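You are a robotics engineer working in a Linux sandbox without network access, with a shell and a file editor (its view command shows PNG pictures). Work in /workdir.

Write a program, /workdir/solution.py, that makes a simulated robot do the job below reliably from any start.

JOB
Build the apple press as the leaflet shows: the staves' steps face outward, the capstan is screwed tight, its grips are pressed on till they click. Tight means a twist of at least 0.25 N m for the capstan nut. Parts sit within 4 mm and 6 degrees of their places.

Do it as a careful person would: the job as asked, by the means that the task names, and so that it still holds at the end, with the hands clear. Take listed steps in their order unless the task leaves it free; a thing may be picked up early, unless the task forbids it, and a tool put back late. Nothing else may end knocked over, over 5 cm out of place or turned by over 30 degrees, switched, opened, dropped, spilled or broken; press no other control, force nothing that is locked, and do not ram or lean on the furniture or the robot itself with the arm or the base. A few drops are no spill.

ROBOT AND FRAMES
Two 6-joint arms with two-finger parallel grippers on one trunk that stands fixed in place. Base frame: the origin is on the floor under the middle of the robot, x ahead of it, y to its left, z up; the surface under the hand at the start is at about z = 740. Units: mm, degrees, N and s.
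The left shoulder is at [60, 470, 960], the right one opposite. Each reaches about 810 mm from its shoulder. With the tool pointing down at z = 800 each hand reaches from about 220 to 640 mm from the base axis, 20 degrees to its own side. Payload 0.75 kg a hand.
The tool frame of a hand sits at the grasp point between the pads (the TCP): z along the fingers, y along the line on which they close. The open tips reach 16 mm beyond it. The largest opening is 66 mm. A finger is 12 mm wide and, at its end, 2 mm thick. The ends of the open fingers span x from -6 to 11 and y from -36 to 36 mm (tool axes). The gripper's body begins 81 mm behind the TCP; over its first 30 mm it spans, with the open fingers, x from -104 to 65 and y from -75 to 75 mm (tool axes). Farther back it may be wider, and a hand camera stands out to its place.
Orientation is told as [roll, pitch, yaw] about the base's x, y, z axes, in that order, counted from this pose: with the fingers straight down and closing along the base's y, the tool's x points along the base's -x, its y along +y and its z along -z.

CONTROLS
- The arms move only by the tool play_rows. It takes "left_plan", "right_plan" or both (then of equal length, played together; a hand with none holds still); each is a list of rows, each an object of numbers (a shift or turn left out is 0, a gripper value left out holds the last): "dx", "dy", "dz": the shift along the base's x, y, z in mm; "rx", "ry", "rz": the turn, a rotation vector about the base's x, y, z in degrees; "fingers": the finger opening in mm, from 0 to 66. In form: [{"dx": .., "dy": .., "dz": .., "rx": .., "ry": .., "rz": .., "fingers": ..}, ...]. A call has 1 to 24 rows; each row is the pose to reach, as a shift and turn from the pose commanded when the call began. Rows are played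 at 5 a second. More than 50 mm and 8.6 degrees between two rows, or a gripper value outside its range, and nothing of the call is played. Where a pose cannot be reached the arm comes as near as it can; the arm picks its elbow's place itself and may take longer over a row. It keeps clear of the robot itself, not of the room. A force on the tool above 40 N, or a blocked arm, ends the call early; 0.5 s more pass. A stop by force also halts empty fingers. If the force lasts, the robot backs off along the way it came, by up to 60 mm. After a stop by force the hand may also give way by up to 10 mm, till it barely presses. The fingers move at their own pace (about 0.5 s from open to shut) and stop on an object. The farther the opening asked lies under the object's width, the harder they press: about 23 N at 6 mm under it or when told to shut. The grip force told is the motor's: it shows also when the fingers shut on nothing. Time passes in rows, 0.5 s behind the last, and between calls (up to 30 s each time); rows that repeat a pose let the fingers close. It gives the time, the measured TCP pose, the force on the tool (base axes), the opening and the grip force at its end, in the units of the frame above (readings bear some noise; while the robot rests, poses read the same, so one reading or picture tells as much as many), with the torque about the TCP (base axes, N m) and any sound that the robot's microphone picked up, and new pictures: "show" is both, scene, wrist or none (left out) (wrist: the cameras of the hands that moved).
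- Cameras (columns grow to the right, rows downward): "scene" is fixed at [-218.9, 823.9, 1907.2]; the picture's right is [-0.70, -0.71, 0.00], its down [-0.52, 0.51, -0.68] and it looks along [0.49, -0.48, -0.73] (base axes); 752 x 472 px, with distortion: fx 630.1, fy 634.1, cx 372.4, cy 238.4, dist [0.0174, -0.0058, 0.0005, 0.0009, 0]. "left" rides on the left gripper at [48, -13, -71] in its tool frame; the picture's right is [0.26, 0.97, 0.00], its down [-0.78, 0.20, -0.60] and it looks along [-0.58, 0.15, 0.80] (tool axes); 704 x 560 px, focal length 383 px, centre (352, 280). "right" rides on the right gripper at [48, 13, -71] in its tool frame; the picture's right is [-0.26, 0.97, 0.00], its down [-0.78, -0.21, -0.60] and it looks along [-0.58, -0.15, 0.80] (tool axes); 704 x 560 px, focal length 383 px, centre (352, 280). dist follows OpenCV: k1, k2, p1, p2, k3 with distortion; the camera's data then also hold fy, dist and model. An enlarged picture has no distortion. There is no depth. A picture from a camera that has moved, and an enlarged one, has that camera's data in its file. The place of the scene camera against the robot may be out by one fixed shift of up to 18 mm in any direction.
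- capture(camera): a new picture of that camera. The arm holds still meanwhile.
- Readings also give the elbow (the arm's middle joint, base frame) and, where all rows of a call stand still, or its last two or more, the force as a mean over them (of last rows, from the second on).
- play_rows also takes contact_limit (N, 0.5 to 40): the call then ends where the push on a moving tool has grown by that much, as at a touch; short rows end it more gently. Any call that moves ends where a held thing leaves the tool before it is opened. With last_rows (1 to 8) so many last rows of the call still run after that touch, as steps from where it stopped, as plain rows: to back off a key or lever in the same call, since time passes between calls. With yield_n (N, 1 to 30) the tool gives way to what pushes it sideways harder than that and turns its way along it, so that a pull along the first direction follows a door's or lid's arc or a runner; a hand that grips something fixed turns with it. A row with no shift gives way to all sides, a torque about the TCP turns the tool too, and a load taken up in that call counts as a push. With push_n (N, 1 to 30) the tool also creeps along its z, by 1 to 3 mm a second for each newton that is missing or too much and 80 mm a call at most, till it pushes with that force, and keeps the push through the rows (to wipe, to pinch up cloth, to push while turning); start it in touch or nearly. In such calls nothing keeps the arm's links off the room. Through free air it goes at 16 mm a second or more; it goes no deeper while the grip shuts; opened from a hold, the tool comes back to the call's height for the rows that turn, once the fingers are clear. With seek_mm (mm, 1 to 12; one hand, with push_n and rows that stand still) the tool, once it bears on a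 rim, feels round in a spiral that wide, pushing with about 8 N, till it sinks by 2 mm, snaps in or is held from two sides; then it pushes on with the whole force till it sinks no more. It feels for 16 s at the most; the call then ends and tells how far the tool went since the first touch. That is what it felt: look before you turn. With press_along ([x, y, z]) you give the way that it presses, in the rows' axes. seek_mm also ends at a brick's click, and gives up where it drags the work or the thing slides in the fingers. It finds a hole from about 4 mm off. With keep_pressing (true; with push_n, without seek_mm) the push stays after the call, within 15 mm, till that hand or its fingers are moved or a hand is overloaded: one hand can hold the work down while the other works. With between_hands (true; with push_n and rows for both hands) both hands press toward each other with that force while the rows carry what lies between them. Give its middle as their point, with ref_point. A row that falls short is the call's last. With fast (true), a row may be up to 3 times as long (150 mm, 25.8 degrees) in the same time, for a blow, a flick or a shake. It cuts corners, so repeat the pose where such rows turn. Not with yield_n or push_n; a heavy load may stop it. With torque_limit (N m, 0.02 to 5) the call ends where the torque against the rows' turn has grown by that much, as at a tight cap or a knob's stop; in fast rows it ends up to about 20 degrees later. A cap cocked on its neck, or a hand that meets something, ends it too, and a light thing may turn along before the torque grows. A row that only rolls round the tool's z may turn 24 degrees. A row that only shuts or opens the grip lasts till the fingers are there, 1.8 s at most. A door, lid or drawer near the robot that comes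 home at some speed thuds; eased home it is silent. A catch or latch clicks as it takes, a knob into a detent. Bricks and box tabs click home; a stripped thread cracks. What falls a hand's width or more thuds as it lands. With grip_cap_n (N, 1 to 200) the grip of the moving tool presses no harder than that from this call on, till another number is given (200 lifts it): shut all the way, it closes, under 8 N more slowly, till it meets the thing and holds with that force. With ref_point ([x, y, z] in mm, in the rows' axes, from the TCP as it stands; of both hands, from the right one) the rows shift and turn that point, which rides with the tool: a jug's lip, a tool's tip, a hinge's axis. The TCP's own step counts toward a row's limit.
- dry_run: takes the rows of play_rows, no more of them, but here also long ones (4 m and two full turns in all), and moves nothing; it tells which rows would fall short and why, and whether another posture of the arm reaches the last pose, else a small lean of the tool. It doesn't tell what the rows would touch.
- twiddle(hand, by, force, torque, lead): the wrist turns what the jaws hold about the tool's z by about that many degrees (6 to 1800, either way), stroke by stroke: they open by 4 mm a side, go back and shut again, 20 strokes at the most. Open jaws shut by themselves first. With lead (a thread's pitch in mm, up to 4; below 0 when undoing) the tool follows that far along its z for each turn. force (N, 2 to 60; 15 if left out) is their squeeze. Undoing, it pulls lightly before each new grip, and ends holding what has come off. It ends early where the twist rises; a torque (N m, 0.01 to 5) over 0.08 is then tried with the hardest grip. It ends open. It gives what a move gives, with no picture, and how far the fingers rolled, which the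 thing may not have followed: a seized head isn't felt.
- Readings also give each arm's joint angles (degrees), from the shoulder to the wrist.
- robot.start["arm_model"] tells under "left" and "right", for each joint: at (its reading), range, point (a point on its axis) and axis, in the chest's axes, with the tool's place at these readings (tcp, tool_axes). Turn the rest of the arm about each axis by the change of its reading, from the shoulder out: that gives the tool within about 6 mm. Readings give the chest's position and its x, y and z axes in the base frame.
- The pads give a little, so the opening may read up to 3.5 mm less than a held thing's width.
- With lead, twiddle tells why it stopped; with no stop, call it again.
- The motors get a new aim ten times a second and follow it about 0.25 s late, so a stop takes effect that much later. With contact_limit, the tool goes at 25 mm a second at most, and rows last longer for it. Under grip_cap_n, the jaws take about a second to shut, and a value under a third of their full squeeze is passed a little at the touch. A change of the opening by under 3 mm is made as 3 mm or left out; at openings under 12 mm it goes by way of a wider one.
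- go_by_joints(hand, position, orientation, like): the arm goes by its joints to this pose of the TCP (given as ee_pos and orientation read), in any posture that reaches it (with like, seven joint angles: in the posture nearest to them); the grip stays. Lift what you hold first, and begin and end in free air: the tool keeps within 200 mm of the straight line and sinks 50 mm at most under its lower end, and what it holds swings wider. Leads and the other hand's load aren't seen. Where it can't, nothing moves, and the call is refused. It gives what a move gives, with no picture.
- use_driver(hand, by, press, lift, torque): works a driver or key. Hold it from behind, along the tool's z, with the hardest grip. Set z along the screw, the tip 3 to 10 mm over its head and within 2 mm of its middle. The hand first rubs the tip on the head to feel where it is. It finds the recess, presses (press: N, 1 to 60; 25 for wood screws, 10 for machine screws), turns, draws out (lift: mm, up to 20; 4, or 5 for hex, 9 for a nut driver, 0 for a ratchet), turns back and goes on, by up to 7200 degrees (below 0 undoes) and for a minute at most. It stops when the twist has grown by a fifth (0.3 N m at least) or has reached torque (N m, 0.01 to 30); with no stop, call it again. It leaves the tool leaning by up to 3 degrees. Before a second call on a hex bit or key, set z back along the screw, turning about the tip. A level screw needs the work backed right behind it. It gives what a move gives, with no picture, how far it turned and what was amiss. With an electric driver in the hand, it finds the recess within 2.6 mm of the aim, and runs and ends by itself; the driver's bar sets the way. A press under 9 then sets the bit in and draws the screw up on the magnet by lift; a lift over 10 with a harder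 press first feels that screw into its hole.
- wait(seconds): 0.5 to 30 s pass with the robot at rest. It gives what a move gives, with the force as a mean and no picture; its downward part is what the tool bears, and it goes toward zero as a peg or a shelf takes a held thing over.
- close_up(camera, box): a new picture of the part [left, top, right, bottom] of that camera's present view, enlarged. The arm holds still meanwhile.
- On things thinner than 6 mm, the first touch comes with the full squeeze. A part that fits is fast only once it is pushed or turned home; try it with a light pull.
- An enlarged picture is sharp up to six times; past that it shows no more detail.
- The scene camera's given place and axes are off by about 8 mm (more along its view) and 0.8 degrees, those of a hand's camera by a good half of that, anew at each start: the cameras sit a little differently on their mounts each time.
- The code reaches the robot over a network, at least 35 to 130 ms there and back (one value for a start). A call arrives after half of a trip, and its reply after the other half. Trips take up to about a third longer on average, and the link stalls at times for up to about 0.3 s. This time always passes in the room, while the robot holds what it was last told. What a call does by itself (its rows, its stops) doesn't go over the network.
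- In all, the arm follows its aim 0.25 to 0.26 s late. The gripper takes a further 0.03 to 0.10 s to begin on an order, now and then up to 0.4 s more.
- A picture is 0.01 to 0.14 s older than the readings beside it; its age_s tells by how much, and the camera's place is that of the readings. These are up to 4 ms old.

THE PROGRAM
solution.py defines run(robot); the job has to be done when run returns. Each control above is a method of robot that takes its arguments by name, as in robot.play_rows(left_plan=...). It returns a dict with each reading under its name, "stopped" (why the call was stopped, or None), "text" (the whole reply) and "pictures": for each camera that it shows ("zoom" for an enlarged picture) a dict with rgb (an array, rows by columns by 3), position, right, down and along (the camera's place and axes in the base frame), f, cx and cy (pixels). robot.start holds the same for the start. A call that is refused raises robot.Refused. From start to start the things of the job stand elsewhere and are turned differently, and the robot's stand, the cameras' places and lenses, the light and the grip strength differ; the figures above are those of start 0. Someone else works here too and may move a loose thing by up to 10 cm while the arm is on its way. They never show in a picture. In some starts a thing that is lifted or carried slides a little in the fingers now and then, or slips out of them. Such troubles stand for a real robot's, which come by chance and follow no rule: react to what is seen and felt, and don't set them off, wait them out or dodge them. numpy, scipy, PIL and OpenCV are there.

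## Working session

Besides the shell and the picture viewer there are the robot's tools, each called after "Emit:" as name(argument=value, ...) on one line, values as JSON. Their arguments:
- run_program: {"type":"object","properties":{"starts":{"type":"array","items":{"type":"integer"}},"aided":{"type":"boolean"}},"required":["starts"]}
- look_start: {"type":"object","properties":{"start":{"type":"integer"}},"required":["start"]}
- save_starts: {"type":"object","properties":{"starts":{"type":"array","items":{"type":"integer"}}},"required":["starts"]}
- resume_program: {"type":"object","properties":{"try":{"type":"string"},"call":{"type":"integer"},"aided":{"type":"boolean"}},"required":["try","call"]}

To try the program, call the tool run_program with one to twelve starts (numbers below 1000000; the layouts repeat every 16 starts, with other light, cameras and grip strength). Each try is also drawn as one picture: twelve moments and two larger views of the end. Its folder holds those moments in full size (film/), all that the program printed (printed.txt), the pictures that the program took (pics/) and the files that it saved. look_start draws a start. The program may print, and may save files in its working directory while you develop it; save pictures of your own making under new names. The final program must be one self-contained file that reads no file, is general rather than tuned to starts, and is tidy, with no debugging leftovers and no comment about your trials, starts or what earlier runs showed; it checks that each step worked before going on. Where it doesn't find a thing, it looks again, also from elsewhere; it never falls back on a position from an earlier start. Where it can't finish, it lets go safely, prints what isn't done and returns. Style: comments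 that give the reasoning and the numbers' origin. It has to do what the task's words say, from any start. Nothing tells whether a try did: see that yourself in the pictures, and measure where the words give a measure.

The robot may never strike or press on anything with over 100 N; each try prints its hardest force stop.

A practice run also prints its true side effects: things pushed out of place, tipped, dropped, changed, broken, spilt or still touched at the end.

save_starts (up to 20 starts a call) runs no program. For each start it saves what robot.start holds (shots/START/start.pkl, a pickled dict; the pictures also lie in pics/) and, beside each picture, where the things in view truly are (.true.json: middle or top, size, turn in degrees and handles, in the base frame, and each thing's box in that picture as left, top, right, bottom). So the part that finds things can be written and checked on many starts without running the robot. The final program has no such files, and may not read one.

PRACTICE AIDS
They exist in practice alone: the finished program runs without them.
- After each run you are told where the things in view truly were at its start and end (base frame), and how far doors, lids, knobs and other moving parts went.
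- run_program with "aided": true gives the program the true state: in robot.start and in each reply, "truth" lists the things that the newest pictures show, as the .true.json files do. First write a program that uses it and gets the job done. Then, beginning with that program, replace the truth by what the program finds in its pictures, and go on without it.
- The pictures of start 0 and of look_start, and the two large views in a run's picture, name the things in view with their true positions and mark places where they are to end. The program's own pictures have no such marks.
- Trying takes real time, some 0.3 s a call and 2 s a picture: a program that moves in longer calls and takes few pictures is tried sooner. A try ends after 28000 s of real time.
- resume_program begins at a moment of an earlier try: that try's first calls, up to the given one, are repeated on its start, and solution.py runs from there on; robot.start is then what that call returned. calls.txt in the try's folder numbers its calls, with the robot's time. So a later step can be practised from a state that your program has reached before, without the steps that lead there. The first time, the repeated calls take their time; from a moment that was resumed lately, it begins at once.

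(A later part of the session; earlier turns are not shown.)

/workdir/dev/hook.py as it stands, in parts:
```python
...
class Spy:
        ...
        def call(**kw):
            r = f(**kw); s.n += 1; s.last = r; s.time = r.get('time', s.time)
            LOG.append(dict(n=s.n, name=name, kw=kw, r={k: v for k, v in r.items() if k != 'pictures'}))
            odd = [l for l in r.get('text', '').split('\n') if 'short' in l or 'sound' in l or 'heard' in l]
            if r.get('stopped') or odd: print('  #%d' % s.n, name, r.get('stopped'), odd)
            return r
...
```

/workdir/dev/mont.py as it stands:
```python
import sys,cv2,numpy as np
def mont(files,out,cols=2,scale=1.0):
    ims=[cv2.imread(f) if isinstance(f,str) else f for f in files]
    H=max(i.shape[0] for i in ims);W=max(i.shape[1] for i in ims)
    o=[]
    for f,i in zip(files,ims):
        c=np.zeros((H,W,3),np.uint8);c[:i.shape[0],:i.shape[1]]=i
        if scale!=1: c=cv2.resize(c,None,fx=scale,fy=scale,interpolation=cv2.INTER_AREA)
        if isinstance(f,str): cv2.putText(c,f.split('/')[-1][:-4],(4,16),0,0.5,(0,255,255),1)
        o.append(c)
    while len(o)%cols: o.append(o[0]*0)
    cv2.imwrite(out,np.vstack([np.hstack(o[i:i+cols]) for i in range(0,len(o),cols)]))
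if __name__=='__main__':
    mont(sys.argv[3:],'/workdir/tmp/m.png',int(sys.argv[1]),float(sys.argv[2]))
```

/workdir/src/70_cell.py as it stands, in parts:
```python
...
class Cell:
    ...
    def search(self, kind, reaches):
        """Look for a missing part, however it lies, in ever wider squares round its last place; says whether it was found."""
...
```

```bash
cd /workdir; ls runs/04[245]*/case_* | wc -l; ls runs/04[245]*/case_* | sed 's/case_.*//' | uniq -c; cat src/70_cell.py
```

```text
163
      6 runs/042_start49/
      8 runs/042_start50/
     13 runs/042_start52/
      7 runs/042_start54/
      3 runs/042_start55/
     13 runs/042_start58/
     13 runs/042_start61/
      9 runs/042_start62/
      7 runs/044_start64/
      5 runs/044_start67/
     13 runs/044_start70/
      6 runs/044_start72/
     13 runs/044_start73/
      5 runs/044_start75/
      4 runs/044_start77/
     13 runs/044_start79/
      2 runs/045_start86/
      3 runs/045_start88/
      4 runs/045_start89/
      1 runs/045_start91/
      2 runs/045_start93/
     13 runs/045_start95/


# ---------------------------------------------------------------- the work cell

TABLE = 740.0  # as told; the calibration says where it truly is
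# The part of the table in the arms' reach, from the press, which is bolted to its middle.
NEAR_CORNER, FAR_CORNER = np.array([-240, -640]), np.array([330, 560])
# The blue top, in tiles since a face that reaches behind a camera isn't drawn; and the wooden rim.
TABLE_TOP = sum((roofs(x, x + 70, np.arange(-636, 600, 79), np.arange(-557, 640, 79), -BOWL_FLOOR) for x in range(-152, 410, 70)),
                roofs(-222, -152, np.arange(-636, 600, 79), np.arange(-557, 640, 79), -BOWL_FLOOR))
TABLE_RIM = roofs([-260, -260], [-222, 500], [-680, -680], [680, -636], 0.5 - BOWL_FLOOR)
WALL = -830.0  # to the right of the press
LEAFLET_HEIGHT = 290.0
# The robot keeps its hands off its stand and its arms' feet, as dry runs show; 20 mm are added for the readings' errors.
STAND = roofs(0, [195, 230, 230], [-900, -590, 350], [850, -350, 590], [865, 900, 900])
# What there is to find, the largest first, since each find is masked out of the next search.
PARTS = {BOARD: 1, STRAINER: 1, HOOP: 1, NUT: 1, SPACER: 2, COLLAR: 1, GRIP: 2, STAVE: 8}


def easel(x, y, table):
    """Steps over the leaflet, from where strips of the table are blocked. It leans back by 30 degrees; a hand may count on 27."""
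    central, depths = abs(y - np.median(y)) < 450, np.arange(0, 145, 8)
    near = central & (x < x[central].min() + 110)
    foot = np.polyval(theilslopes(x[near], y[near], method="joint")[:2], y)
    # What stands in front of the line of its foot is something else, and keeps its whole height.
    starts = np.maximum(x[:, None], np.where(x > foot - 15, foot, 0)[:, None] + depths)
    strip, step = np.nonzero(np.diff(starts, append=np.inf))
    return roofs(starts[strip, step] - 2.5, 1000, y[strip] - 2.5, y[strip] + 2.5,
                 table + LEAFLET_HEIGHT - (depths[-1] - depths[step]) / np.tan(27 * DEG))


class Part:
    def __init__(self, kind, frame):
        self.kind, self.frame = kind, frame

    @property
    def middle(self):
        return place(self.frame, self.kind.shape.middle[None])[0]

    def overlaps(self, other):
        """Whether the two surfaces cut through each other, as two fits to one thing do."""
        gaps = KDTree(place(other.frame, other.kind.points)).query(place(self.frame, self.kind.points))[0]
        return np.mean(gaps < 4) > 0.2


class Cell:
    """The two arms, and what is known of the things around them."""

    def __init__(self, robot):
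        self.robot = robot
        self.calibration = Calibration({hand: Geometry(robot.start, hand) for hand in HANDS}, [500, 50, TABLE + BOWL_FLOOR])
        self.heard = set()  # the words for the sounds that the microphone picked up
        self.arms = {hand: Arm(robot, hand, self.calibration, self.heard) for hand in HANDS}
        self.bodies = {hand: Body(arm) for hand, arm in self.arms.items()}
        self.shots = deque(maxlen=60)  # the latest pictures, as they came
        self.away = set()
        self.rack = None
        self.last_seen = {}  # per kind, the pose from which one of its parts went missing
        self.loose, self.built = [], []  # built parts have their poses in the base's frame
        # Till the table has been looked at, all of it counts as taller than the press, and its far side as tall as the leaflet.
        self.blocks = self.easel = roofs([200, 680], 1000, -900, 850, [TABLE + 200, TABLE + LEAFLET_HEIGHT])
        self.remap()

    @property
    def base(self):
        return self.calibration.base()

    @property
    def table(self):
        return self.base[2, 3] - BOWL_FLOOR

    def placed(self, kind):
        return [part for part in self.built if part.kind is kind]

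    def things(self, without=()):
        """Shape and pose of the press as it stands, the rack and the loose parts."""
        return ([(BASE, self.base)] + [(RACK, self.rack)] * (self.rack is not None)
                + [(part.kind.shape, self.base @ part.frame) for part in self.built if part not in without]
                + [(part.kind.shape, part.frame) for part in self.loose if part not in without])

    def relief_of(self, things):
        wall = roofs(0, 1200, -1200, max(self.base[1, 3] + WALL, -895), 1700)
        return Relief(self.table, things + [(self.easel + wall + STAND, np.eye(4))], self.area[0][0] + 10)

    def hunting_ground(self):
        """The relief with the leaflet as an upright block, so that its drawings aren't taken for parts.

        What falls on the leaflet slides down to its foot. So the block is set back by the 20 mm that shadow and margin added, and 8 more.
        """
        return Relief(self.table, self.things() + [(self.blocks, shift(28)), (STAND, np.eye(4))])

    def remap(self):
        self.relief = self.relief_of(self.things())

    # ---- moving and looking

    def go(self, arm, joints, fingers=None):
        """Bring an arm to a posture, with the other one out on its own side."""
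        for other in self.arms.values():
            if other is not arm:
                self.withdraw(other)
        self.away.discard(arm.hand)
        self.move(arm, joints, fingers, 25 if arm.held else 35)

    def withdraw(self, arm):
        if arm.hand not in self.away:
            self.move(arm, np.array([0, -18, 98, 0, 85, 0]) * DEG, None if arm.held else OPEN, 40)
            self.away.add(arm.hand)

    def move(self, arm, joints, fingers, speed):
        """Go by a free way. The fingers take their new opening first, once they are clear of what they would sweep."""
        body = self.bodies[arm.hand]
        if fingers is not None and abs(fingers - arm.gap) > 2:
            heights = np.arange(0, 80, 10)
            postures = arm.geometry.joints(shift(z=heights) @ arm.tool)
            room = np.min([body.room(self.relief, postures, gap)[0] for gap in np.linspace(arm.gap, fingers, 5)], 0)
            if room[0] < 5:
                arm.rise(heights[room.clip(None, 8).argmax()])
        cargo = place(arm.held.frame, arm.held.kind.points) if arm.held else np.zeros((0, 3))
        arm.travel(body.route(self.relief, joints, arm.gap if fingers is None else fingers, cargo), fingers, speed)

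    def shoot(self, arm):
        data = self.robot.capture(camera=arm.hand)["pictures"][arm.hand]
        self.shots.append((arm.hand, data, arm.gap))
        return self.picture(*self.shots[-1])

    def picture(self, hand, data, gap):
        camera = self.calibration.camera(hand, self.calibration.read_joints(hand, data))
        return Picture(data, camera, finger_occluders(camera @ inverse(self.calibration.mount(hand)), gap))

    def free_postures(self, arm, joints, count):
        joints = joints[arm.strain(joints) < 1.0][:count]
        return joints[self.bodies[arm.hand].clearance(self.relief, joints, OPEN) > 15]

    def nearest(self, arm, joints):
        joints = self.free_postures(arm, joints[np.argsort(arm.distance(joints, arm.joints))], 200)
        if not len(joints):
            raise Trouble(f"the {arm.hand} camera can't get a view")
        return joints[0]

    # ---- calibration

    def red_disc(self, picture):
        """The place where the picture looks most like the red base, and the share of the base that shows there."""
        grid = level_grid([265, -600], [800, 600], TABLE + BOWL_FLOOR + 15, 4)
        pixels = picture.project(grid)
        red, blue, _ = cv2.split(picture.image.colours(pixels))
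        evidence = sample(picture.clear, pixels) * (1.5 * ((red > 0.6) & (abs(blue) < 0.45 * red)) - 0.5)
        patch = cv2.getStructuringElement(cv2.MORPH_ELLIPSE, (51, 51)).astype(np.float32)
        share = cv2.filter2D(evidence, -1, patch / patch.sum(), borderType=cv2.BORDER_CONSTANT)
        best = np.unravel_index(share.argmax(), share.shape)
        return grid[best], share[best]

    def find_base(self):
        """Roughly where the base is, from the first pictures or else from looks along the table."""
        pictures = [self.picture(hand, self.robot.start["pictures"][hand], OPEN) for hand in HANDS]
        spot, share = max(map(self.red_disc, pictures), key=lambda found: found[1])
        for y in (100, -100, 300, -300, 450, -450):
            if share > 0.25:
                self.calibration.expect(spot)
                return
            arm = self.arms["left" if y > 0 else "right"]
            self.go(arm, self.nearest(arm, vantage_points(arm, [480, y, TABLE], (380, 480), (50, 90))), OPEN)
            spot, share = self.red_disc(self.shoot(arm))
        raise Trouble("the press base isn't to be seen")

    def calibrate(self, arm):
        """Look at the base, each time from where the calibration is least sure, till it predicts what is seen."""
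        calibration, hand, misses = self.calibration, arm.hand, 0
        for _ in range(24):
            good = calibration.count(hand)
            rim = place(self.base, np.array([[75.0, 0, 20], [-75, 0, 20], [0, 75, 20], [0, -75, 20]]))
            joints = vantage_points(arm, rim.mean(0), (240, 430), (36, 88), 12000)
            joints = self.free_postures(arm, joints[in_view(arm, joints, rim).all(1)], 150)
            if not len(joints):
                raise Trouble(f"the {hand} camera can't get a view of the base")
            doubts = np.sqrt(np.trace(calibration.base_doubt(hand, joints - arm.offsets)[:, :3, :3], axis1=1, axis2=2))
            if good >= 7 and doubts.max() < 1.0:
                return
            self.go(arm, joints[np.argmax(np.log(doubts) - arm.distance(joints, arm.joints) / (4000 if good else 300))], OPEN)
            picture = self.shoot(arm)
            guess, doubt = self.base, calibration.base_doubt(hand, arm.readings)
            if not good:
                spot, share = self.red_disc(picture)
                guess, doubt = pose(guess[:3, :3], np.r_[spot[:2], guess[2, 3]]), spread(8, 8, 16, 3.5, 3.5, 7)
                if not calibration.views and share > 0.25:
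                    calibration.expect(spot)
            seen = any(self.sight_base(picture, guess, doubt, tries) for tries in (1500, 6000))
            misses = 0 if seen else misses + 1
            if misses >= 3 and good < 4:  # an early view must have been wrong
                calibration.forget(hand)
        if calibration.count(hand) < 6:
            raise Trouble(f"the {hand} arm couldn't be calibrated on the base")

    def sight_base(self, picture, guess, doubt, tries=1000):
        """Fit the base in the latest picture and, if half its edges are found, add that to the calibration."""
        hand, data, _ = self.shots[-1]
        fit = fit_shape(BASE, [picture], guess, doubt, True, tries)
        if fit.share < 0.5 or fit.count < 100:
            return False
        fit = refine(BASE, [picture], fit.frame, fit.frame, spread(5, 5, 5, 3, 3, 3), (0.8, 0.6, 0.6), True)
        return self.calibration.add(hand, self.calibration.read_joints(hand, data), inverse(picture.frame) @ fit.frame, fit.covariance)

    # ---- keeping track of the table

    @property
    def area(self):
        return self.base[:2, 3] + NEAR_CORNER, self.base[:2, 3] + FAR_CORNER

    def missing(self):
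        """How many parts of each kind are unaccounted for."""
        held = [arm.held for arm in self.arms.values() if arm.held]
        return Counter(PARTS) - Counter(part.kind for part in self.loose + self.built + held)

    def best_view(self, targets, distances, elevations, worth):
        """Go to the posture, of either arm, whose view is worth most for its way, and give the picture; None if none is worth anything."""
        choices = []
        for arm in self.arms.values():
            joints = self.free_postures(arm, vantage_points(arm, targets, distances, elevations), 100)
            eyes = (arm.geometry.tool(joints) @ self.calibration.mount(arm.hand))[:, :3, 3]
            cost = arm.distance(joints, arm.joints) / 2000 + 0.3 * (arm.hand in self.away)
            choices += [(value, arm, posture) for value, posture in zip(worth(arm, joints, eyes) / (1 + cost), joints)]
        value, arm, posture = max(choices, key=lambda choice: choice[0], default=(0, None, None))
        if value <= 0:
            return None
        self.go(arm, posture, OPEN)
        return self.shoot(arm)

    def scan(self, points, pictures):
        """Add to the pictures till they show nearly all of these points from well above."""
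        relief = self.hunting_ground() if self.rack is not None else Relief(self.table, self.things())
        wanted = points[:, 2] > relief.height(points)

        def well_seen(eyes):
            return (norm(eyes - points) < 560) & (unit(eyes - points)[..., 2] > 0.66)

        def shown(picture):
            return picture.sees(points) & well_seen(picture.eye) & relief.shows(picture.eye, points)

        def worth(arm, joints, eyes):
            return (in_view(arm, joints, points, relief) & well_seen(eyes[:, None]) & wanted).sum(1) - len(points) / 200

        for picture in pictures:
            wanted &= ~shown(picture)
        for _ in range(24):
            picture = wanted.any() and self.best_view(points[wanted], (300, 480), (50, 90), worth)
            if not picture:
                break
            pictures.append(picture)
            wanted &= ~shown(picture)

    def surround(self, spot, pictures, count):
        """Pictures that show a spot from nearby and from different sides. Those lacking are taken, and added to the others."""
        points, chosen = spot + RANDOM.uniform(-25, 25, (20, 3)), []
        points[:, 2] = np.maximum(points[:, 2], self.relief.height(points) + 8)

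        def value(seen, eyes):
            fresh = np.min([angle_between(eyes - spot, other.eye - spot) for other in chosen] + [np.full(eyes.shape[:-1], 0.8)], 0)
            return seen.mean(-1) * fresh / 0.8 * np.minimum(280 / norm(eyes - spot), 1)

        def worth(arm, joints, eyes):
            return value(in_view(arm, joints, points, self.relief), eyes) - 0.1

        for _ in range(count):
            values = [value(picture.sees(points) & self.relief.shows(picture.eye, points), picture.eye) for picture in pictures]
            if max(values, default=0) > 0.5:
                chosen.append(pictures[np.argmax(values)])
            elif picture := self.best_view(spot, (230, 400), (45, 90), worth):
                pictures.append(picture)
                chosen.append(picture)
        return chosen

    def survey(self):
        """The first look over the whole table, to which the calibration's pictures add much."""
        points = level_grid(*self.area, self.table + 10, 30).reshape(-1, 3)
        pictures = [self.picture(*shot) for shot in self.shots]
        for _ in range(3):
            self.scan(points, pictures)
            self.find_rack(pictures)
            if self.rack is not None:
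                self.blocks = self.easel = STAND  # the others were only assumed
                self.observe(pictures)
                self.find_blocks(pictures)
                return
            pictures = []
        raise Trouble("the stave rack isn't to be seen")

    def find_rack(self, pictures):
        pictures = [picture.covered(self.things()) for picture in pictures]
        for frame in candidates(FULL_RACK, pictures, *self.area, Relief(self.table, self.things()), 2):
            fit = measure(FULL_RACK, pictures, frame, 5, 4)
            if fit:
                self.rack = fit.frame
                self.loose += [Part(STAVE, self.rack @ spot) for spot in RACK_PLACES]
                return

    def find_blocks(self, pictures):
        """Wherever no picture shows bare table and no known thing explains it, something as tall as the leaflet stands."""
        low, high = self.area
        grid = level_grid([self.base[0, 3] + 120, low[1] + 30], high + [150, 110], self.table, 5)
        painted, view = paint_map([picture.covered([]) for picture in pictures], "table", grid)
        bare = cv2.morphologyEx(((painted > 0.5) & (view > 0)).any(0).astype(np.uint8), cv2.MORPH_OPEN, np.ones((3, 3)))
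        hidden = (bare == 0) & (Relief(self.table, self.things()).height(grid, 8) <= self.table)
        hidden = cv2.morphologyEx(hidden.astype(np.uint8), cv2.MORPH_OPEN, np.ones((11, 11)))
        hidden = cv2.dilate(hidden, np.ones((3, 3)))
        hidden[-1] = 1
        # Each strip of the table counts as blocked from its first hidden point to the far edge.
        x, y, _ = grid[hidden.argmax(0), np.arange(grid.shape[1])].T
        self.blocks = roofs(x - 2.5, 1000, y - 2.5, y + 2.5, self.table + LEAFLET_HEIGHT)
        self.easel = easel(x, y, self.table)
        self.remap()

    def observe(self, pictures, measured=None):
        """Bring the parts that lie flat on the table, but for one just measured, up to date; says whether any has gone or turned up."""
        before, unseen = list(self.loose), []
        for part in (part for part in before if part is not measured and part.kind is not STAVE):
            views = [paint_share(part.kind, picture.covered(self.things([part])), part.frame, "table") for picture in pictures]
            bare = [bare for bare, visible in views if visible > 0.6]
            if not bare:
                unseen.append(part)
            elif min(bare) > 0.45:
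                self.lose(part)
        pictures = [picture.covered(self.things() + [(TABLE_RIM, self.base)]) for picture in pictures]
        for kind in (kind for kind in PARTS if kind is not STAVE):
            # A part that isn't in view where it was may have been moved into view.
            moved = [part for part in unseen if part.kind is kind]
            count = self.missing()[kind] + len(moved)
            frames = candidates(kind, pictures, *self.area, self.hunting_ground(), count + 2) if count else []
            for fit in sorted(filter(None, (measure(kind, pictures, frame, 4, 6) for frame in frames)), key=lambda fit: -fit.share):
                part = Part(kind, fit.frame)
                if fit.share < 0.56 or not (self.missing()[kind] or moved) or any(part.overlaps(other) for other in self.loose):
                    continue
                if not self.missing()[kind]:
                    moved.sort(key=lambda other: -norm(other.middle - part.middle))
                    self.loose.remove(moved.pop())
                self.loose.append(part)
                pictures = [picture.covered([(kind.shape, fit.frame)]) for picture in pictures]
        if self.loose != before:
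            self.remap()
        return self.loose != before

    def lose(self, part):
        """Forget a part that isn't where it was thought to be, but for a place to look for it."""
        if part in self.built:
            self.built.remove(part)
            self.last_seen[part.kind] = self.base @ part.frame
        else:
            self.loose.remove(part)
            self.last_seen[part.kind] = part.frame
        self.remap()

    def clues(self, kind, pictures):
        return [Clues(picture, kind, self.things(), (TABLE_TOP, self.base)) for picture in pictures]

    def search(self, kind, reaches):
        """Look for a missing part, however it lies, in ever wider squares round its last place; says whether it was found."""
        near, ground = Part(kind, self.last_seen.setdefault(kind, self.base)).middle, self.hunting_ground()
        near = np.r_[np.clip(near[:2], *self.area), min(near[2], self.relief.height(near, 8) + 10)]
        pictures, tried = [], []
        self.surround(near, pictures, 3)
        for reach in reaches:
            low, high = np.clip([near[:2] - reach, near[:2] + reach], *self.area)
            points = level_grid(low, high, 0.0, 30).reshape(-1, 3)
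            points[:, 2] = np.minimum(ground.height(points, 4) + 8, self.table + 200)
            self.scan(points, pictures)
            # Among things of its own paint a part may show nothing but its edges, so its last place is always tried.
            for spot in suspects(kind, self.clues(kind, pictures), ground, low, high, 3) + [near]:
                if all(norm((spot - other)[:2]) > 25 for other in tried):
                    tried.append(spot)
                    if self.pin_down(kind, spot, pictures, ground):
                        return True
        return False

    def pin_down(self, kind, spot, pictures, ground):
        """Find a part's pose near a spot. A doubtful find gets further pictures, as does one that might lie another way round."""
        for count in (3, 5):
            clues = self.clues(kind, self.surround(spot, pictures, count))
            views = [clue.picture.covered(self.things()) for clue in clues]
            frames = hunt(kind, clues, ground, spot, self.last_seen[kind]) if len(clues) > 1 else []
            fits = [fit_any_way(kind, views, frame, self.table) for frame in frames]
            merit, fit = max(((plausibility(kind, clues, ground, fit), fit) for fit in fits), key=lambda pair: pair[0], default=(0, None))
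            if merit < 0.3:
                break
            part = Part(kind, fit.frame)
            clear = all(other.surplus < fit.surplus - 2 * CLEAR_LEAD for other in flip_fits(kind, views, fit.frame)[1:])
            if merit > 0.55 and clear and norm(part.middle - spot) < 60 or merit > 0.45 and count > 3:
                self.loose.append(part)
                self.remap()
                return True
            spot = part.middle
        return False
```

```bash
cd /workdir; head -30 dev/lib.py; cat dev/x; (time dev/x cases.py '045_start8*/case_*' '045_start91/case_*' '045_start93/case_*') 2>&1 | cut -c1-260
```

```text
import sys,glob,pickle,time
sys.path.insert(0,'/workdir/dev')
for _f in sorted(glob.glob('/workdir/src/*.py')): exec(compile(open(_f).read(),_f,'exec'))
from mont import mont
np.set_printoptions(precision=2,suppress=True,linewidth=200)
def canvas(p,s=1,gamma=.7):
    im=(255*(p.image.rgb[...,::-1]/255.)**gamma).astype(np.uint8)
    return cv2.resize(im,None,fx=s,fy=s,interpolation=cv2.INTER_CUBIC)
def dots(im,uv,col,s=1,r=.9):
    for u,v in (uv+.5)*s-.5:
        if abs(u)<5000 and abs(v)<5000: cv2.circle(im,(int(u*16),int(v*16)),int(r*16),col,-1,cv2.LINE_AA,4)
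    return im
def overlay(p,shape,T,im=None,s=1,lit=False,col=None,r=1.1):
    if im is None: im=canvas(p,s)
    o=Outline(p,shape,T,lit)
    if len(o.points):
        uv=o.project(T)[1];g,w,_,px=o.match(T,.6);ok=(w>.2)&(abs(g)<1.5*np.hypot(.5*px,.15))
        dots(im,uv[ok],col or (0,255,0),s,r);dots(im,uv[~ok],col or (255,0,255),s,r)
    return im
def label(im,t): cv2.putText(im,t,(4,18),0,.55,(0,255,255),1,cv2.LINE_AA);return im
def crop(im,uv,pad=25,size=470):
    lo=uv.min(0)-pad;hi=uv.max(0)+pad;c=(lo+hi)/2;h=max(hi-lo)/2;k=size/(2*h)
    return cv2.warpAffine(im,np.array([[k,0,size/2-k*c[0]],[0,k,size/2-k*c[1]]]),(size,size),flags=cv2.INTER_CUBIC)
class FakeRobot:
    def __init__(s,n): s.start=pickle.load(open(f'/workdir/shots/{n%16}/start.pkl','rb'))
def unpack(shots): return [(h,{**d,'rgb':cv2.imdecode(d['rgb'],1)},*r) for h,d,*r in shots]
def load(run,cls=None):
    D=pickle.load(open(f'/workdir/runs/{run}/data.pkl','rb'));c=(cls or Cell)(FakeRobot(int(run.split('start')[1])))
    c.calibration.values=D['cal'];c.shots=unpack(D['shots']);return c,D
U=np.array([1,1,1,DEG,DEG,DEG])
#!/bin/bash
cd /workdir/dev; PYTHONPATH=$PYTHONPATH:/workdir/dev python3 "$@"
045_start86/case_0081_1  plate 3s old (array([ 404., -246.,  746.]), array([-0.01, -0.  ,  1.  ])) new 0.68/3 (array([ 404., -246.,  746.]), array([-0.03,  0.  ,  1.  ]), array([216.])) true []
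045_start86/case_0381_2 stave 4s old (array([482.,  14., 844.]), array([ 0., -0.,  1.])) new 0.71/3 (array([482.,  14., 844.]), array([ 0., -0.,  1.]), array([37., 47., 99.])) true []
045_start88/case_0112_1 n grip 3s old (array([ 649., -188.,  753.]), array([-1.  ,  0.  ,  0.04])) new 0.70/3 (array([ 649., -188.,  753.]), array([-1.  ,  0.  ,  0.04]), array([130.])) true []
045_start88/case_0162_2 n grip 3s old (array([ 644., -260.,  753.]), array([-1.  ,  0.  ,  0.04])) new 0.66/3 (array([ 644., -260.,  754.]), array([-1.  ,  0.  ,  0.07]), array([129.])) true []
045_start88/case_0354_3 stave 4s old (array([587., -40., 845.]), array([-0. , -0.1,  1. ])) new 0.79/3 (array([587., -40., 845.]), array([-0. , -0.1,  1. ]), array([54., 40., 74.])) true []
045_start89/case_0103_1 n grip 3s old (array([569.,  -5., 751.]), array([-1.  ,  0.  ,  0.04])) new 0.73/3 (array([569.,  -5., 751.]), array([-1.  ,  0.  ,  0.04]), array([206.])) true []
045_start89/case_0149_2 an nut 3s old (array([638.,  51., 756.]), array([-0.,  0.,  1.])) new 0.80/3 (array([638.,  51., 756.]), array([ 0., -0.,  1.]), array([477.])) true []
045_start89/case_0191_3 an nut 4s old (array([617.,  31., 756.]), array([0., 0., 1.])) new 0.77/3 (array([617.,  31., 756.]), array([0., 0., 1.]), array([458.])) true []
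045_start89/case_0238_4 an nut 3s old (array([612.,  24., 756.]), array([ 0., -0.,  1.])) new 0.78/3 (array([612.,  24., 756.]), array([-0.,  0.,  1.]), array([442.])) true []
045_start91/case_0116_1 collar 2s old (array([558., -35., 744.]), array([-0., -0.,  1.])) new 0.64/3 (array([558., -35., 744.]), array([-0., -0.,  1.]), array([], dtype=float64)) true []
045_start93/case_0089_1 n grip 2s old None new -0.01/3 None true []
045_start93/case_0108_2 n grip 2s old (array([ 731., -318.,  752.]), array([-1.  ,  0.  ,  0.03])) new 0.74/2 (array([ 732., -318.,  751.]), array([-1.  ,  0.  ,  0.04]), array([125.])) true []

real	0m38.938s
user	0m49.048s
sys	0m1.234s
```

```bash
cd /workdir; (OMP_NUM_THREADS=1 dev/x cases.py '042_*/case_*' > /tmp/c42.txt 2>&1 &) ; OMP_NUM_THREADS=1 dev/x cases.py '044_*/case_*' > /tmp/c44.txt 2>&1; sleep 20; sed -e 's/array//g; s/  */ /g; s/, dtype=float64//g' /tmp/c42.txt /tmp/c44.txt > /tmp/call.txt; python3 - <<'E'
import re
for l in open('/tmp/call.txt'):
    m=re.search(r'old (None|\(\(\[(.*?)\]).*? new (\S+) (None|\(\(\[(.*?)\])',l)
    if not m: print('??',l[:200]); continue
    o=m.group(2) and [float(x) for x in m.group(2).split(',')]; n=m.group(5) and [float(x) for x in m.group(5).split(',')]
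    if (o is None)!=(n is None) or (o and max(abs(a-b) for a,b in zip(o,n))>4): print(l.strip()[:260])
print(len(open('/tmp/call.txt').readlines()))
E
```

```text
042_start49/case_0471_4 stave 7s old None new 0.49/3 (([384., 292., 796.]), ([ 0.43, -0.84, 0.33]), ([24., 30., 11.])) true (([296., 260., 799.]), -90, 0)
042_start49/case_0515_6 stave 4s old None new 0.90/3 (([441., 105., 847.]), ([0. , 0.12, 0.99]), ([ 86., 87., 120.])) true (([442., 100., 848.]), -135, 7)
042_start54/case_0577_6 stave 8s old (([294., 185., 766.]), ([ 0.01, -1. , -0.01])) new 0.52/3 (([292., 185., 782.]), ([ 0., -1., -0.]), ([30., 26., 26.])) true (([296., 184., 766.]), -32, 90)
042_start61/case_0527_12 stave 11s old (([363., 246., 797.]), ([-0.05, -0.09, 0.99])) new 0.04/5 None true (([388., 240., 798.]), -90, 0)
044_start70/case_0558_5 stave 11s old None new 0.81/5 (([340., 200., 798.]), ([-0., -0., 1.]), ([ 72., 78., 115.])) true (([342., 200., 798.]), -90, 0)
044_start70/case_0558_6 stave 5s old None new 0.85/3 (([340., 199., 798.]), ([-0., -0., 1.]), ([ 78., 74., 114.])) true (([342., 200., 798.]), -90, 0)
044_start70/case_0579_7 stave 5s old (([258., 237., 797.]), ([-0.23, -0.46, -0.86])) new 0.81/3 (([340., 199., 798.]), ([-0., -0., 1.]), ([ 61., 70., 120.])) true (([342., 200., 798.]), -90, 0)
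044_start70/case_0631_9 stave 12s old None new 0.75/5 (([339., 199., 798.]), ([ 0., -0., 1.]), ([52., 49., 86.])) true (([342., 200., 798.]), -90, 0)
044_start79/case_0817_7 an nut 3s old None new 0.55/3 (([528., 105., 910.]), ([-0. , -0.01, 1. ]), ([296.])) true (([535., 100., 912.]), 75, 0)
044_start79/case_0934_11 an nut 7s old (([528., 105., 910.]), ([ 0.01, -0. , 1. ])) new 0.45/5 None true (([535., 100., 912.]), 75, 0)
138
```

```bash
cd /workdir; cat dev/sm; echo; cat dev/trace.py; cut -c1-220 runs/045_start91/printed.txt | sed -n 1,200p | tail -90
```

```text
#!/bin/bash
# summary of a run: troubles and relays only
for d in "$@"; do echo "#### $d"; grep -v '^ *$' /workdir/runs/$d/printed.txt | grep -vE '^ +(fit|refit|found|settle|push) |^checkpoint [0-9]+ $|taken gap| down \[|plan .* final' | awk '/^==/{h=$0; next} {if(h!=""){print h; h=""} print}' | cut -c1-${W:-170} | head -${N:-40}; done



# ======== tracing
NAMES = {id(k.shape): k.name for k in KINDS.values()}; NAMES[id(BASE)] = 'base'
QUIET = [False]
_fit = fit_shape
def fit_shape(shape, pictures, guess, doubt, *a, **k):
    f = _fit(shape, pictures, guess, doubt, *a, **k)
    if not QUIET[0] and (f.share > .4 or sys._getframe(1).f_code.co_name != '<genexpr>'): print('     fit %s %s %.2f/%d' % (sys._getframe(1).f_code.co_name, NAMES[id(shape)], f.share, f.count), (f.frame - guess)[:3, 3].round(1), (step_of(f.frame @ inverse(guess))[3:] / DEG).round(1))
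    return f
import sys
def wrapm(cls, name, before=None, after=None):
    f = getattr(cls, name)
    def g(s, *a, **k):
        if before: before(s, *a, **k)
        r = f(s, *a, **k)
        if after: after(s, r, *a, **k)
        return r
    setattr(cls, name, g)
def _plan(s, p, *a):
    if p is None: print('  #%d plan NONE' % s.robot.n); return
    print('  #%d plan' % s.robot.n, p.part.kind.name, p.arm.hand, 'final' if p.final else 'RELAY>%s %s' % (p.goal[:2, 3].round(), p.goal[2, :3].round(1)), '%.1f' % p.cost, 'w %.0f' % p.width, 'at', p.part.frame[:3, 3].round(), 'lean %.0f/%.0f' % (np.arccos(-p.tool[2, 2]) / DEG, np.arccos(-(p.goal @ inverse(p.in_hand))[2, 2]) / DEG))
wrapm(Handling, 'take', before=_plan)
wrapm(Planner, 'plan_shove', after=lambda s, p, part: print('  #%d SHOVE' % s.robot.n, part.kind.name, part.middle.round(), p and (p.arm.hand, round(p.cost, 1), p.travel[:2, 3].round(), 'stave' if p.grasp else 'hand')))
wrapm(Cell, 'search', before=lambda s, k, r: (print('  #%d SEARCH' % s.robot.n, k.name, r, s.last_seen.get(k, np.eye(4))[:3, 3].round()), QUIET.__setitem__(0, True)), after=lambda s, r, k, *a: (print('  #%d SEARCHED' % s.robot.n, r, r and s.loose[-1].frame[:3, 3].round(1), r and s.loose[-1].frame[2, :3].round(2), 'cpu %.0f' % time.process_time()), QUIET.__setitem__(0, False)))
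CASES = [0]
def _pin(s, r, kind, spot, pictures, ground):
    CASES[0] += 1
    if CASES[0] < 14:
        shots = s.shots; s.shots = deque(list(shots)[-min(len(pictures), 14):], maxlen=60); dump('case_%04d_%d.pkl' % (s.robot.n, CASES[0]), (s, kind, spot, r)); s.shots = shots
wrapm(Cell, 'pin_down', after=_pin)
_plaus = plausibility
def plausibility(kind, clues, relief, fit):
    m = _plaus(kind, clues, relief, fit)
    if m > .25: print('     plaus %.2f  %.2f/%d' % (m, fit.share, fit.count), len(clues), fit.frame[:3, 3].round(), fit.frame[2, :3].round(2))
    return m
def _settle(s, r, tool, point=np.zeros(3), *a):
    e = (place(s.tool, point[None]) - place(tool, point[None]))[0]
    if norm(e * [1, 1, .4]) > 1.6: print('     settle', e.round(1))
wrapm(Arm, 'settle', after=_settle)
wrapm(Handling, 'take', after=lambda s, r, p: print('    #%d taken gap %.1f' % (s.robot.n, p.arm.gap)))
wrapm(Handling, 'insert', after=lambda s, r, p, *a: print('    #%d down' % s.robot.n, (p.arm.tool @ p.arm.held.frame - s.base @ r)[:3, 3].round(1), 'gap %.1f' % p.arm.gap))
0 and wrapm(Arm, 'felt', after=lambda s, r, point, aim: print('     felt', r.round(1), ((aim - s.joints) / DEG).round(1), s.reply[s.hand + '_contact_force']))
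wrapm(Arm, 'push', after=lambda s, r, point, force: print('     push', force, s.reply[s.hand + '_contact_force'], place(s.tool, point[None])[0].round(1), s.heard))
wrapm(Job, 'wind', after=lambda s, r, *a: print('    #%d wind' % s.robot.n, r))
wrapm(Handling, 'refit', after=lambda s, r, part, *a: print('     refit', r, part.frame[:3, 3].round(1), 'yaw %.1f' % (yaw_of(part.frame) / DEG), (part.frame[:2, 2] / DEG).round(1)))
def _obs(s, r, *a):
    if r: print('    observe changed', [(p.kind.name, p.frame[:3, 3].round().tolist()) for p in s.loose if p.kind is not STAVE or abs(p.frame[2, 3] - s.table - 6) > 3], 'missing', {k.name: n for k, n in s.missing().items()})
wrapm(Cell, 'observe', after=_obs)
_measure = measure
def measure(kind, *a):
    f = _measure(kind, *a)
    if QUIET[0] and f: print('     found', kind.name, '%.2f/%d' % (f.share, f.count), f.frame[:3, 3].round(), f.frame[2, :3].round(1))
    return f
def _ck(c, tag):
    shots = c.shots; c.shots = deque(list(shots)[-1:], maxlen=60); checkpoint(c, tag); c.shots = shots
wrapm(Handling, 'recover', before=lambda s: s.todo() and _ck(s, 'trouble'))
_todo = Job.todo
def todo(s):
    steps = _todo(s)
    def one(name, f):
        def g():
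            print('== #%d t=%.0f cpu=%.0f %s (%d)' % (s.robot.n, s.robot.time, time.process_time(), name, len(steps))); QUIET[0] = s.rack is None
            if len(steps) <= STOP_AT: raise KeyboardInterrupt
            f(); _ck(s, '')
        return g
    return [(n, one(n, f)) for n, f in steps]
Job.todo = todo
# ---- injected drops: DROPS[kind name] = list of ('rise'|'carry'|'over', ...) used up one per take
DROPS = {}
def _drop(arm, when):
    q = DROPS.get(arm.held.kind.name) if arm.held else None
    if q and q[0] == when:
        q.pop(0); print('  #%d INJECTED DROP' % arm.robot.n, when, (arm.tool @ arm.held.frame)[:3, 3].round()); arm.set_fingers(OPEN if arm.gap > 25 else arm.gap + 25); raise Stopped('injected drop')
    if q and q[0] is None and when == 'over': q.pop(0)
wrapm(Handling, 'take', after=lambda s, r, p: _drop(p.arm, 'rise'))
wrapm(Handling, 'sight_support', before=lambda s, arm, *a: _drop(arm, 'over'))
_travel = Arm.travel
def travel(s, corners, *a):
    q = DROPS.get(s.held.kind.name) if s.held else None
    if q and q[0] == 'carry':
        _travel(s, corners[:-1] + [corners[-1] + ((corners[-2] if len(corners) > 1 else s.joints) - corners[-1]) * RANDOM.uniform(.3, .7)], *a); _drop(s, 'carry')
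    _travel(s, corners, *a)
Arm.travel = travel
RESUME, STOP_AT, FIX = None, -1, None
def run(robot):
    robot = Spy(robot)
    c = restore(robot, RESUME) if RESUME else Job(robot)
    if FIX: c = FIX(c)
    try: c.work()
    except KeyboardInterrupt: pass
    except Exception: traceback.print_exc(); _ck(c, 'crash')
    import resource
    dump('log.pkl', LOG); print(' ' * 2100); print('END left', len(c.todo()), 'calls', robot.n, 'cpu %.0f' % time.process_time(), 'MB', resource.getrusage(0).ru_maxrss // 1024)
    #251 taken gap 38.9
     fit check_hold stave 0.97/93 [-0.  -0.1 -0.1] [-0.  0.  0.]
     fit sight_base base 0.58/20 [0.2 0.  0.1] [ 0. -0. -0.]
    #262 down [0.5 0.4 2.1] gap 38.9
     fit refit stave 0.93/73 [ 0.1 -0.1 -0.4] [0.1 0.2 0.1]
     refit True [ 46.7 -46.7  -0.4] yaw -44.9 [ 0.2 -0.1]
checkpoint 265 
== #265 t=716 cpu=52 stand a stave in a slot (14)
  #265 plan stave left final 1.3 w 11 at [385. 307. 746.] lean 40/40
     fit measure stave 0.78/139 [-1.5  0.3 -0.2] [-0.   0.2  0.1]
     fit measure stave 0.49/145 [-1.2  0.4  0.4] [ 0.  -0.1  0.3]
     fit approach stave 0.78/99 [-0.3  0.1  0.2] [0.  0.1 0.1]
     fit check_hold stave 0.84/100 [ 0.2  0.4 -0.5] [-0.2 -0.6  0.2]
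    #276 taken gap 10.0
     fit check_hold stave 0.93/98 [-0.2  0.5  0.1] [0.3 0.2 0.2]
     fit sight_base base 0.81/121 [ 0.3 -0.6 -0.1] [0.1 0.  0. ]
    #285 down [0.9 0.5 2.2] gap 10.0
     fit refit stave 0.95/88 [ 0.2 -0.1  0.3] [0.  0.1 0.1]
     refit True [66.1 -0.1  0.3] yaw 0.1 [ 0.1 -0. ]
checkpoint 288 
== #288 t=768 cpu=57 stand a stave in a slot (13)
  #288 plan stave left final 1.0 w 11 at [429. 306. 746.] lean 20/20
     fit measure stave 0.90/173 [ 1.3  0.7 -0.6] [ 0.1  0.  -0.1]
     fit measure stave 0.57/189 [ 1.   0.5 -0.5] [-0.   0.4 -0. ]
     fit approach stave 0.88/183 [-0.1 -0.  -0.4] [-0.  0.  0.]
     fit check_hold stave 0.90/107 [ 0.2  0.5 -0.3] [0.6 0.1 0.1]
    #300 taken gap 9.7
     fit check_hold stave 0.90/107 [-0.1  0.   0.1] [-0.  -0.1 -0. ]
     fit sight_base base 0.70/88 [ 0.2  0.1 -0.1] [0. 0. 0.]
    #310 down [0.5 0.1 2.1] gap 9.7
     fit refit stave 0.84/165 [ 0.2  0.1 -0. ] [ 0.1 -0.   0.2]
     refit True [46.8 46.7 -0. ] yaw 45.2 [-0.  -0.1]
checkpoint 313 
== #313 t=819 cpu=60 stand a stave in a slot (12)
  #313 plan stave left final 1.0 w 11 at [431. 386. 747.] lean 20/20
     fit measure stave 0.93/166 [-0.9 -0.3 -0.7] [-0.2  0.4  0.2]
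     fit measure stave 0.56/169 [-0.8  1.   1.8] [-0.  -0.1 -0.2]
     fit approach stave 0.96/152 [-0.5  0.1 -0.1] [ 0.   0.1 -0. ]
     fit check_hold stave 0.96/123 [-0.5  0.8 -0.6] [ 0.5  0.5 -0. ]
    #323 taken gap 9.7
     fit check_hold stave 0.96/122 [-0.6 -0.4 -0.4] [-0.3  0.5  0.2]
     fit sight_base base 0.74/76 [ 0.2  0.1 -0. ] [-0.  0.  0.]
    #329 down [-0.1  0.4  0.7] gap 9.7
     fit refit stave 0.93/157 [0.7 0.7 0.1] [ 0.3 -0.   0.2]
     refit True [ 0.7 66.6  0.1] yaw 90.2 [-0.  -0.3]
checkpoint 332 
== #332 t=859 cpu=63 stand a stave in a slot (11)
  #332 plan stave left final 1.1 w 11 at [385. 387. 746.] lean 20/20
     fit measure stave 0.74/103 [-1.5 -0.1 -0.7] [-0.1  0.1  0. ]
     fit measure stave 0.55/103 [-6.2  4.  -0.6] [-0.  -0.2  0.7]
     fit approach stave 0.80/83 [-0.3 -0.2 -0. ] [-0.   0.1  0. ]
     fit check_hold stave 0.84/46 [ 0.2 -0.2 -0.4] [-0.2 -0.4  0.2]
    #342 taken gap 9.7
     fit check_hold stave 0.86/57 [ 1.9  2.1 -0.1] [ 1.1 -1.1  0.4]
     fit sight_base base 0.64/116 [ 0.1  0.4 -0.1] [-0.   0.1  0. ]
    #348 down [1.8 1.5 1.9] gap 9.7
     fit refit stave 0.85/89 [0.1 0.2 0.3] [0.1 0.1 0.1]
     refit True [-46.5  46.8   0.3] yaw 135.1 [ 0.1 -0.1]
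checkpoint 351 
== #351 t=900 cpu=66 stand a stave in a slot (10)
  #351 plan stave left final 2.0 w 11 at [339. 387. 746.] lean 50/50
     fit measure stave 0.82/162 [-0.4 -0.4 -0.2] [ 0.   0.2 -0. ]
     fit measure stave 0.65/155 [-0.2 -0.4  0.4] [ 0.1 -0.   0.1]
     fit approach stave 0.83/126 [-0.1  0.  -0.3] [0.  0.  0.1]
     fit check_hold stave 0.85/102 [ 1.4  0.2 -0.3] [ 0.2 -0.7  0.1]
    #362 taken gap 10.0
     fit check_hold stave 0.91/104 [ 0.  -0.1  0. ] [-0.1 -0.   0.1]
     fit sight_base base 0.69/65 [ 1.1 -0.   0.5] [ 0.   0.1 -0. ]
    #375 down [1.1 1.  3.2] gap 10.0
     fit refit stave 0.97/88 [0.8 0.4 0.4] [0.  0.5 0.1]
     refit True [  0.8 -65.5   0.4] yaw -89.9 [0.5 0. ]
checkpoint 378 
== #378 t=969 cpu=71 stand a stave in a slot (9)
  #378 plan stave left final 1.7 w 11 at [293. 307. 746.] lean 0/0
     fit measure stave 0.78/110 [-1.1 -1.6  0.1] [-0.2  0.3 -0.1]
     fit measure stave 0.55/96 [-3.1  5.4 -1. ] [-0.1 -0.3  1.2]
     fit approach stave 0.80/105 [-0.4  0.1 -0. ] [-0. -0. -0.]
     fit check_hold stave 0.84/98 [ 1.2  0.3 -0.1] [-0.  -0.9  0.1]
    #388 taken gap 10.0
     fit check_hold stave 0.89/100 [-0.5 -0.  -0. ] [-0.   0.4  0.1]
     fit sight_base base 0.73/93 [-0.1 -0.5  0. ] [0. 0. 0.]
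    #396 down [0.  0.4 1.9] gap 9.7
     fit refit stave 0.84/101 [-0.7  0.8  0.5] [0.5 0.1 0.1]
     refit True [-66.6   0.7   0.5] yaw -179.9 [ 0.1 -0.5]
checkpoint 399 
== #399 t=1016 cpu=73 stand a stave in a slot (8)
  #399 plan stave left final 2.8 w 7 at [293. 387. 746.] lean 10/10
     fit measure stave 0.87/155 [-1.3 -1.   0.2] [-0.2  0.1 -0.1]
     fit measure stave 0.58/156 [-0.9 -0.7  0.6] [ 0.3 -0.1  0. ]
     fit approach stave 0.86/138 [-0.  -0.2 -0.2] [-0.1  0.1  0.1]
```

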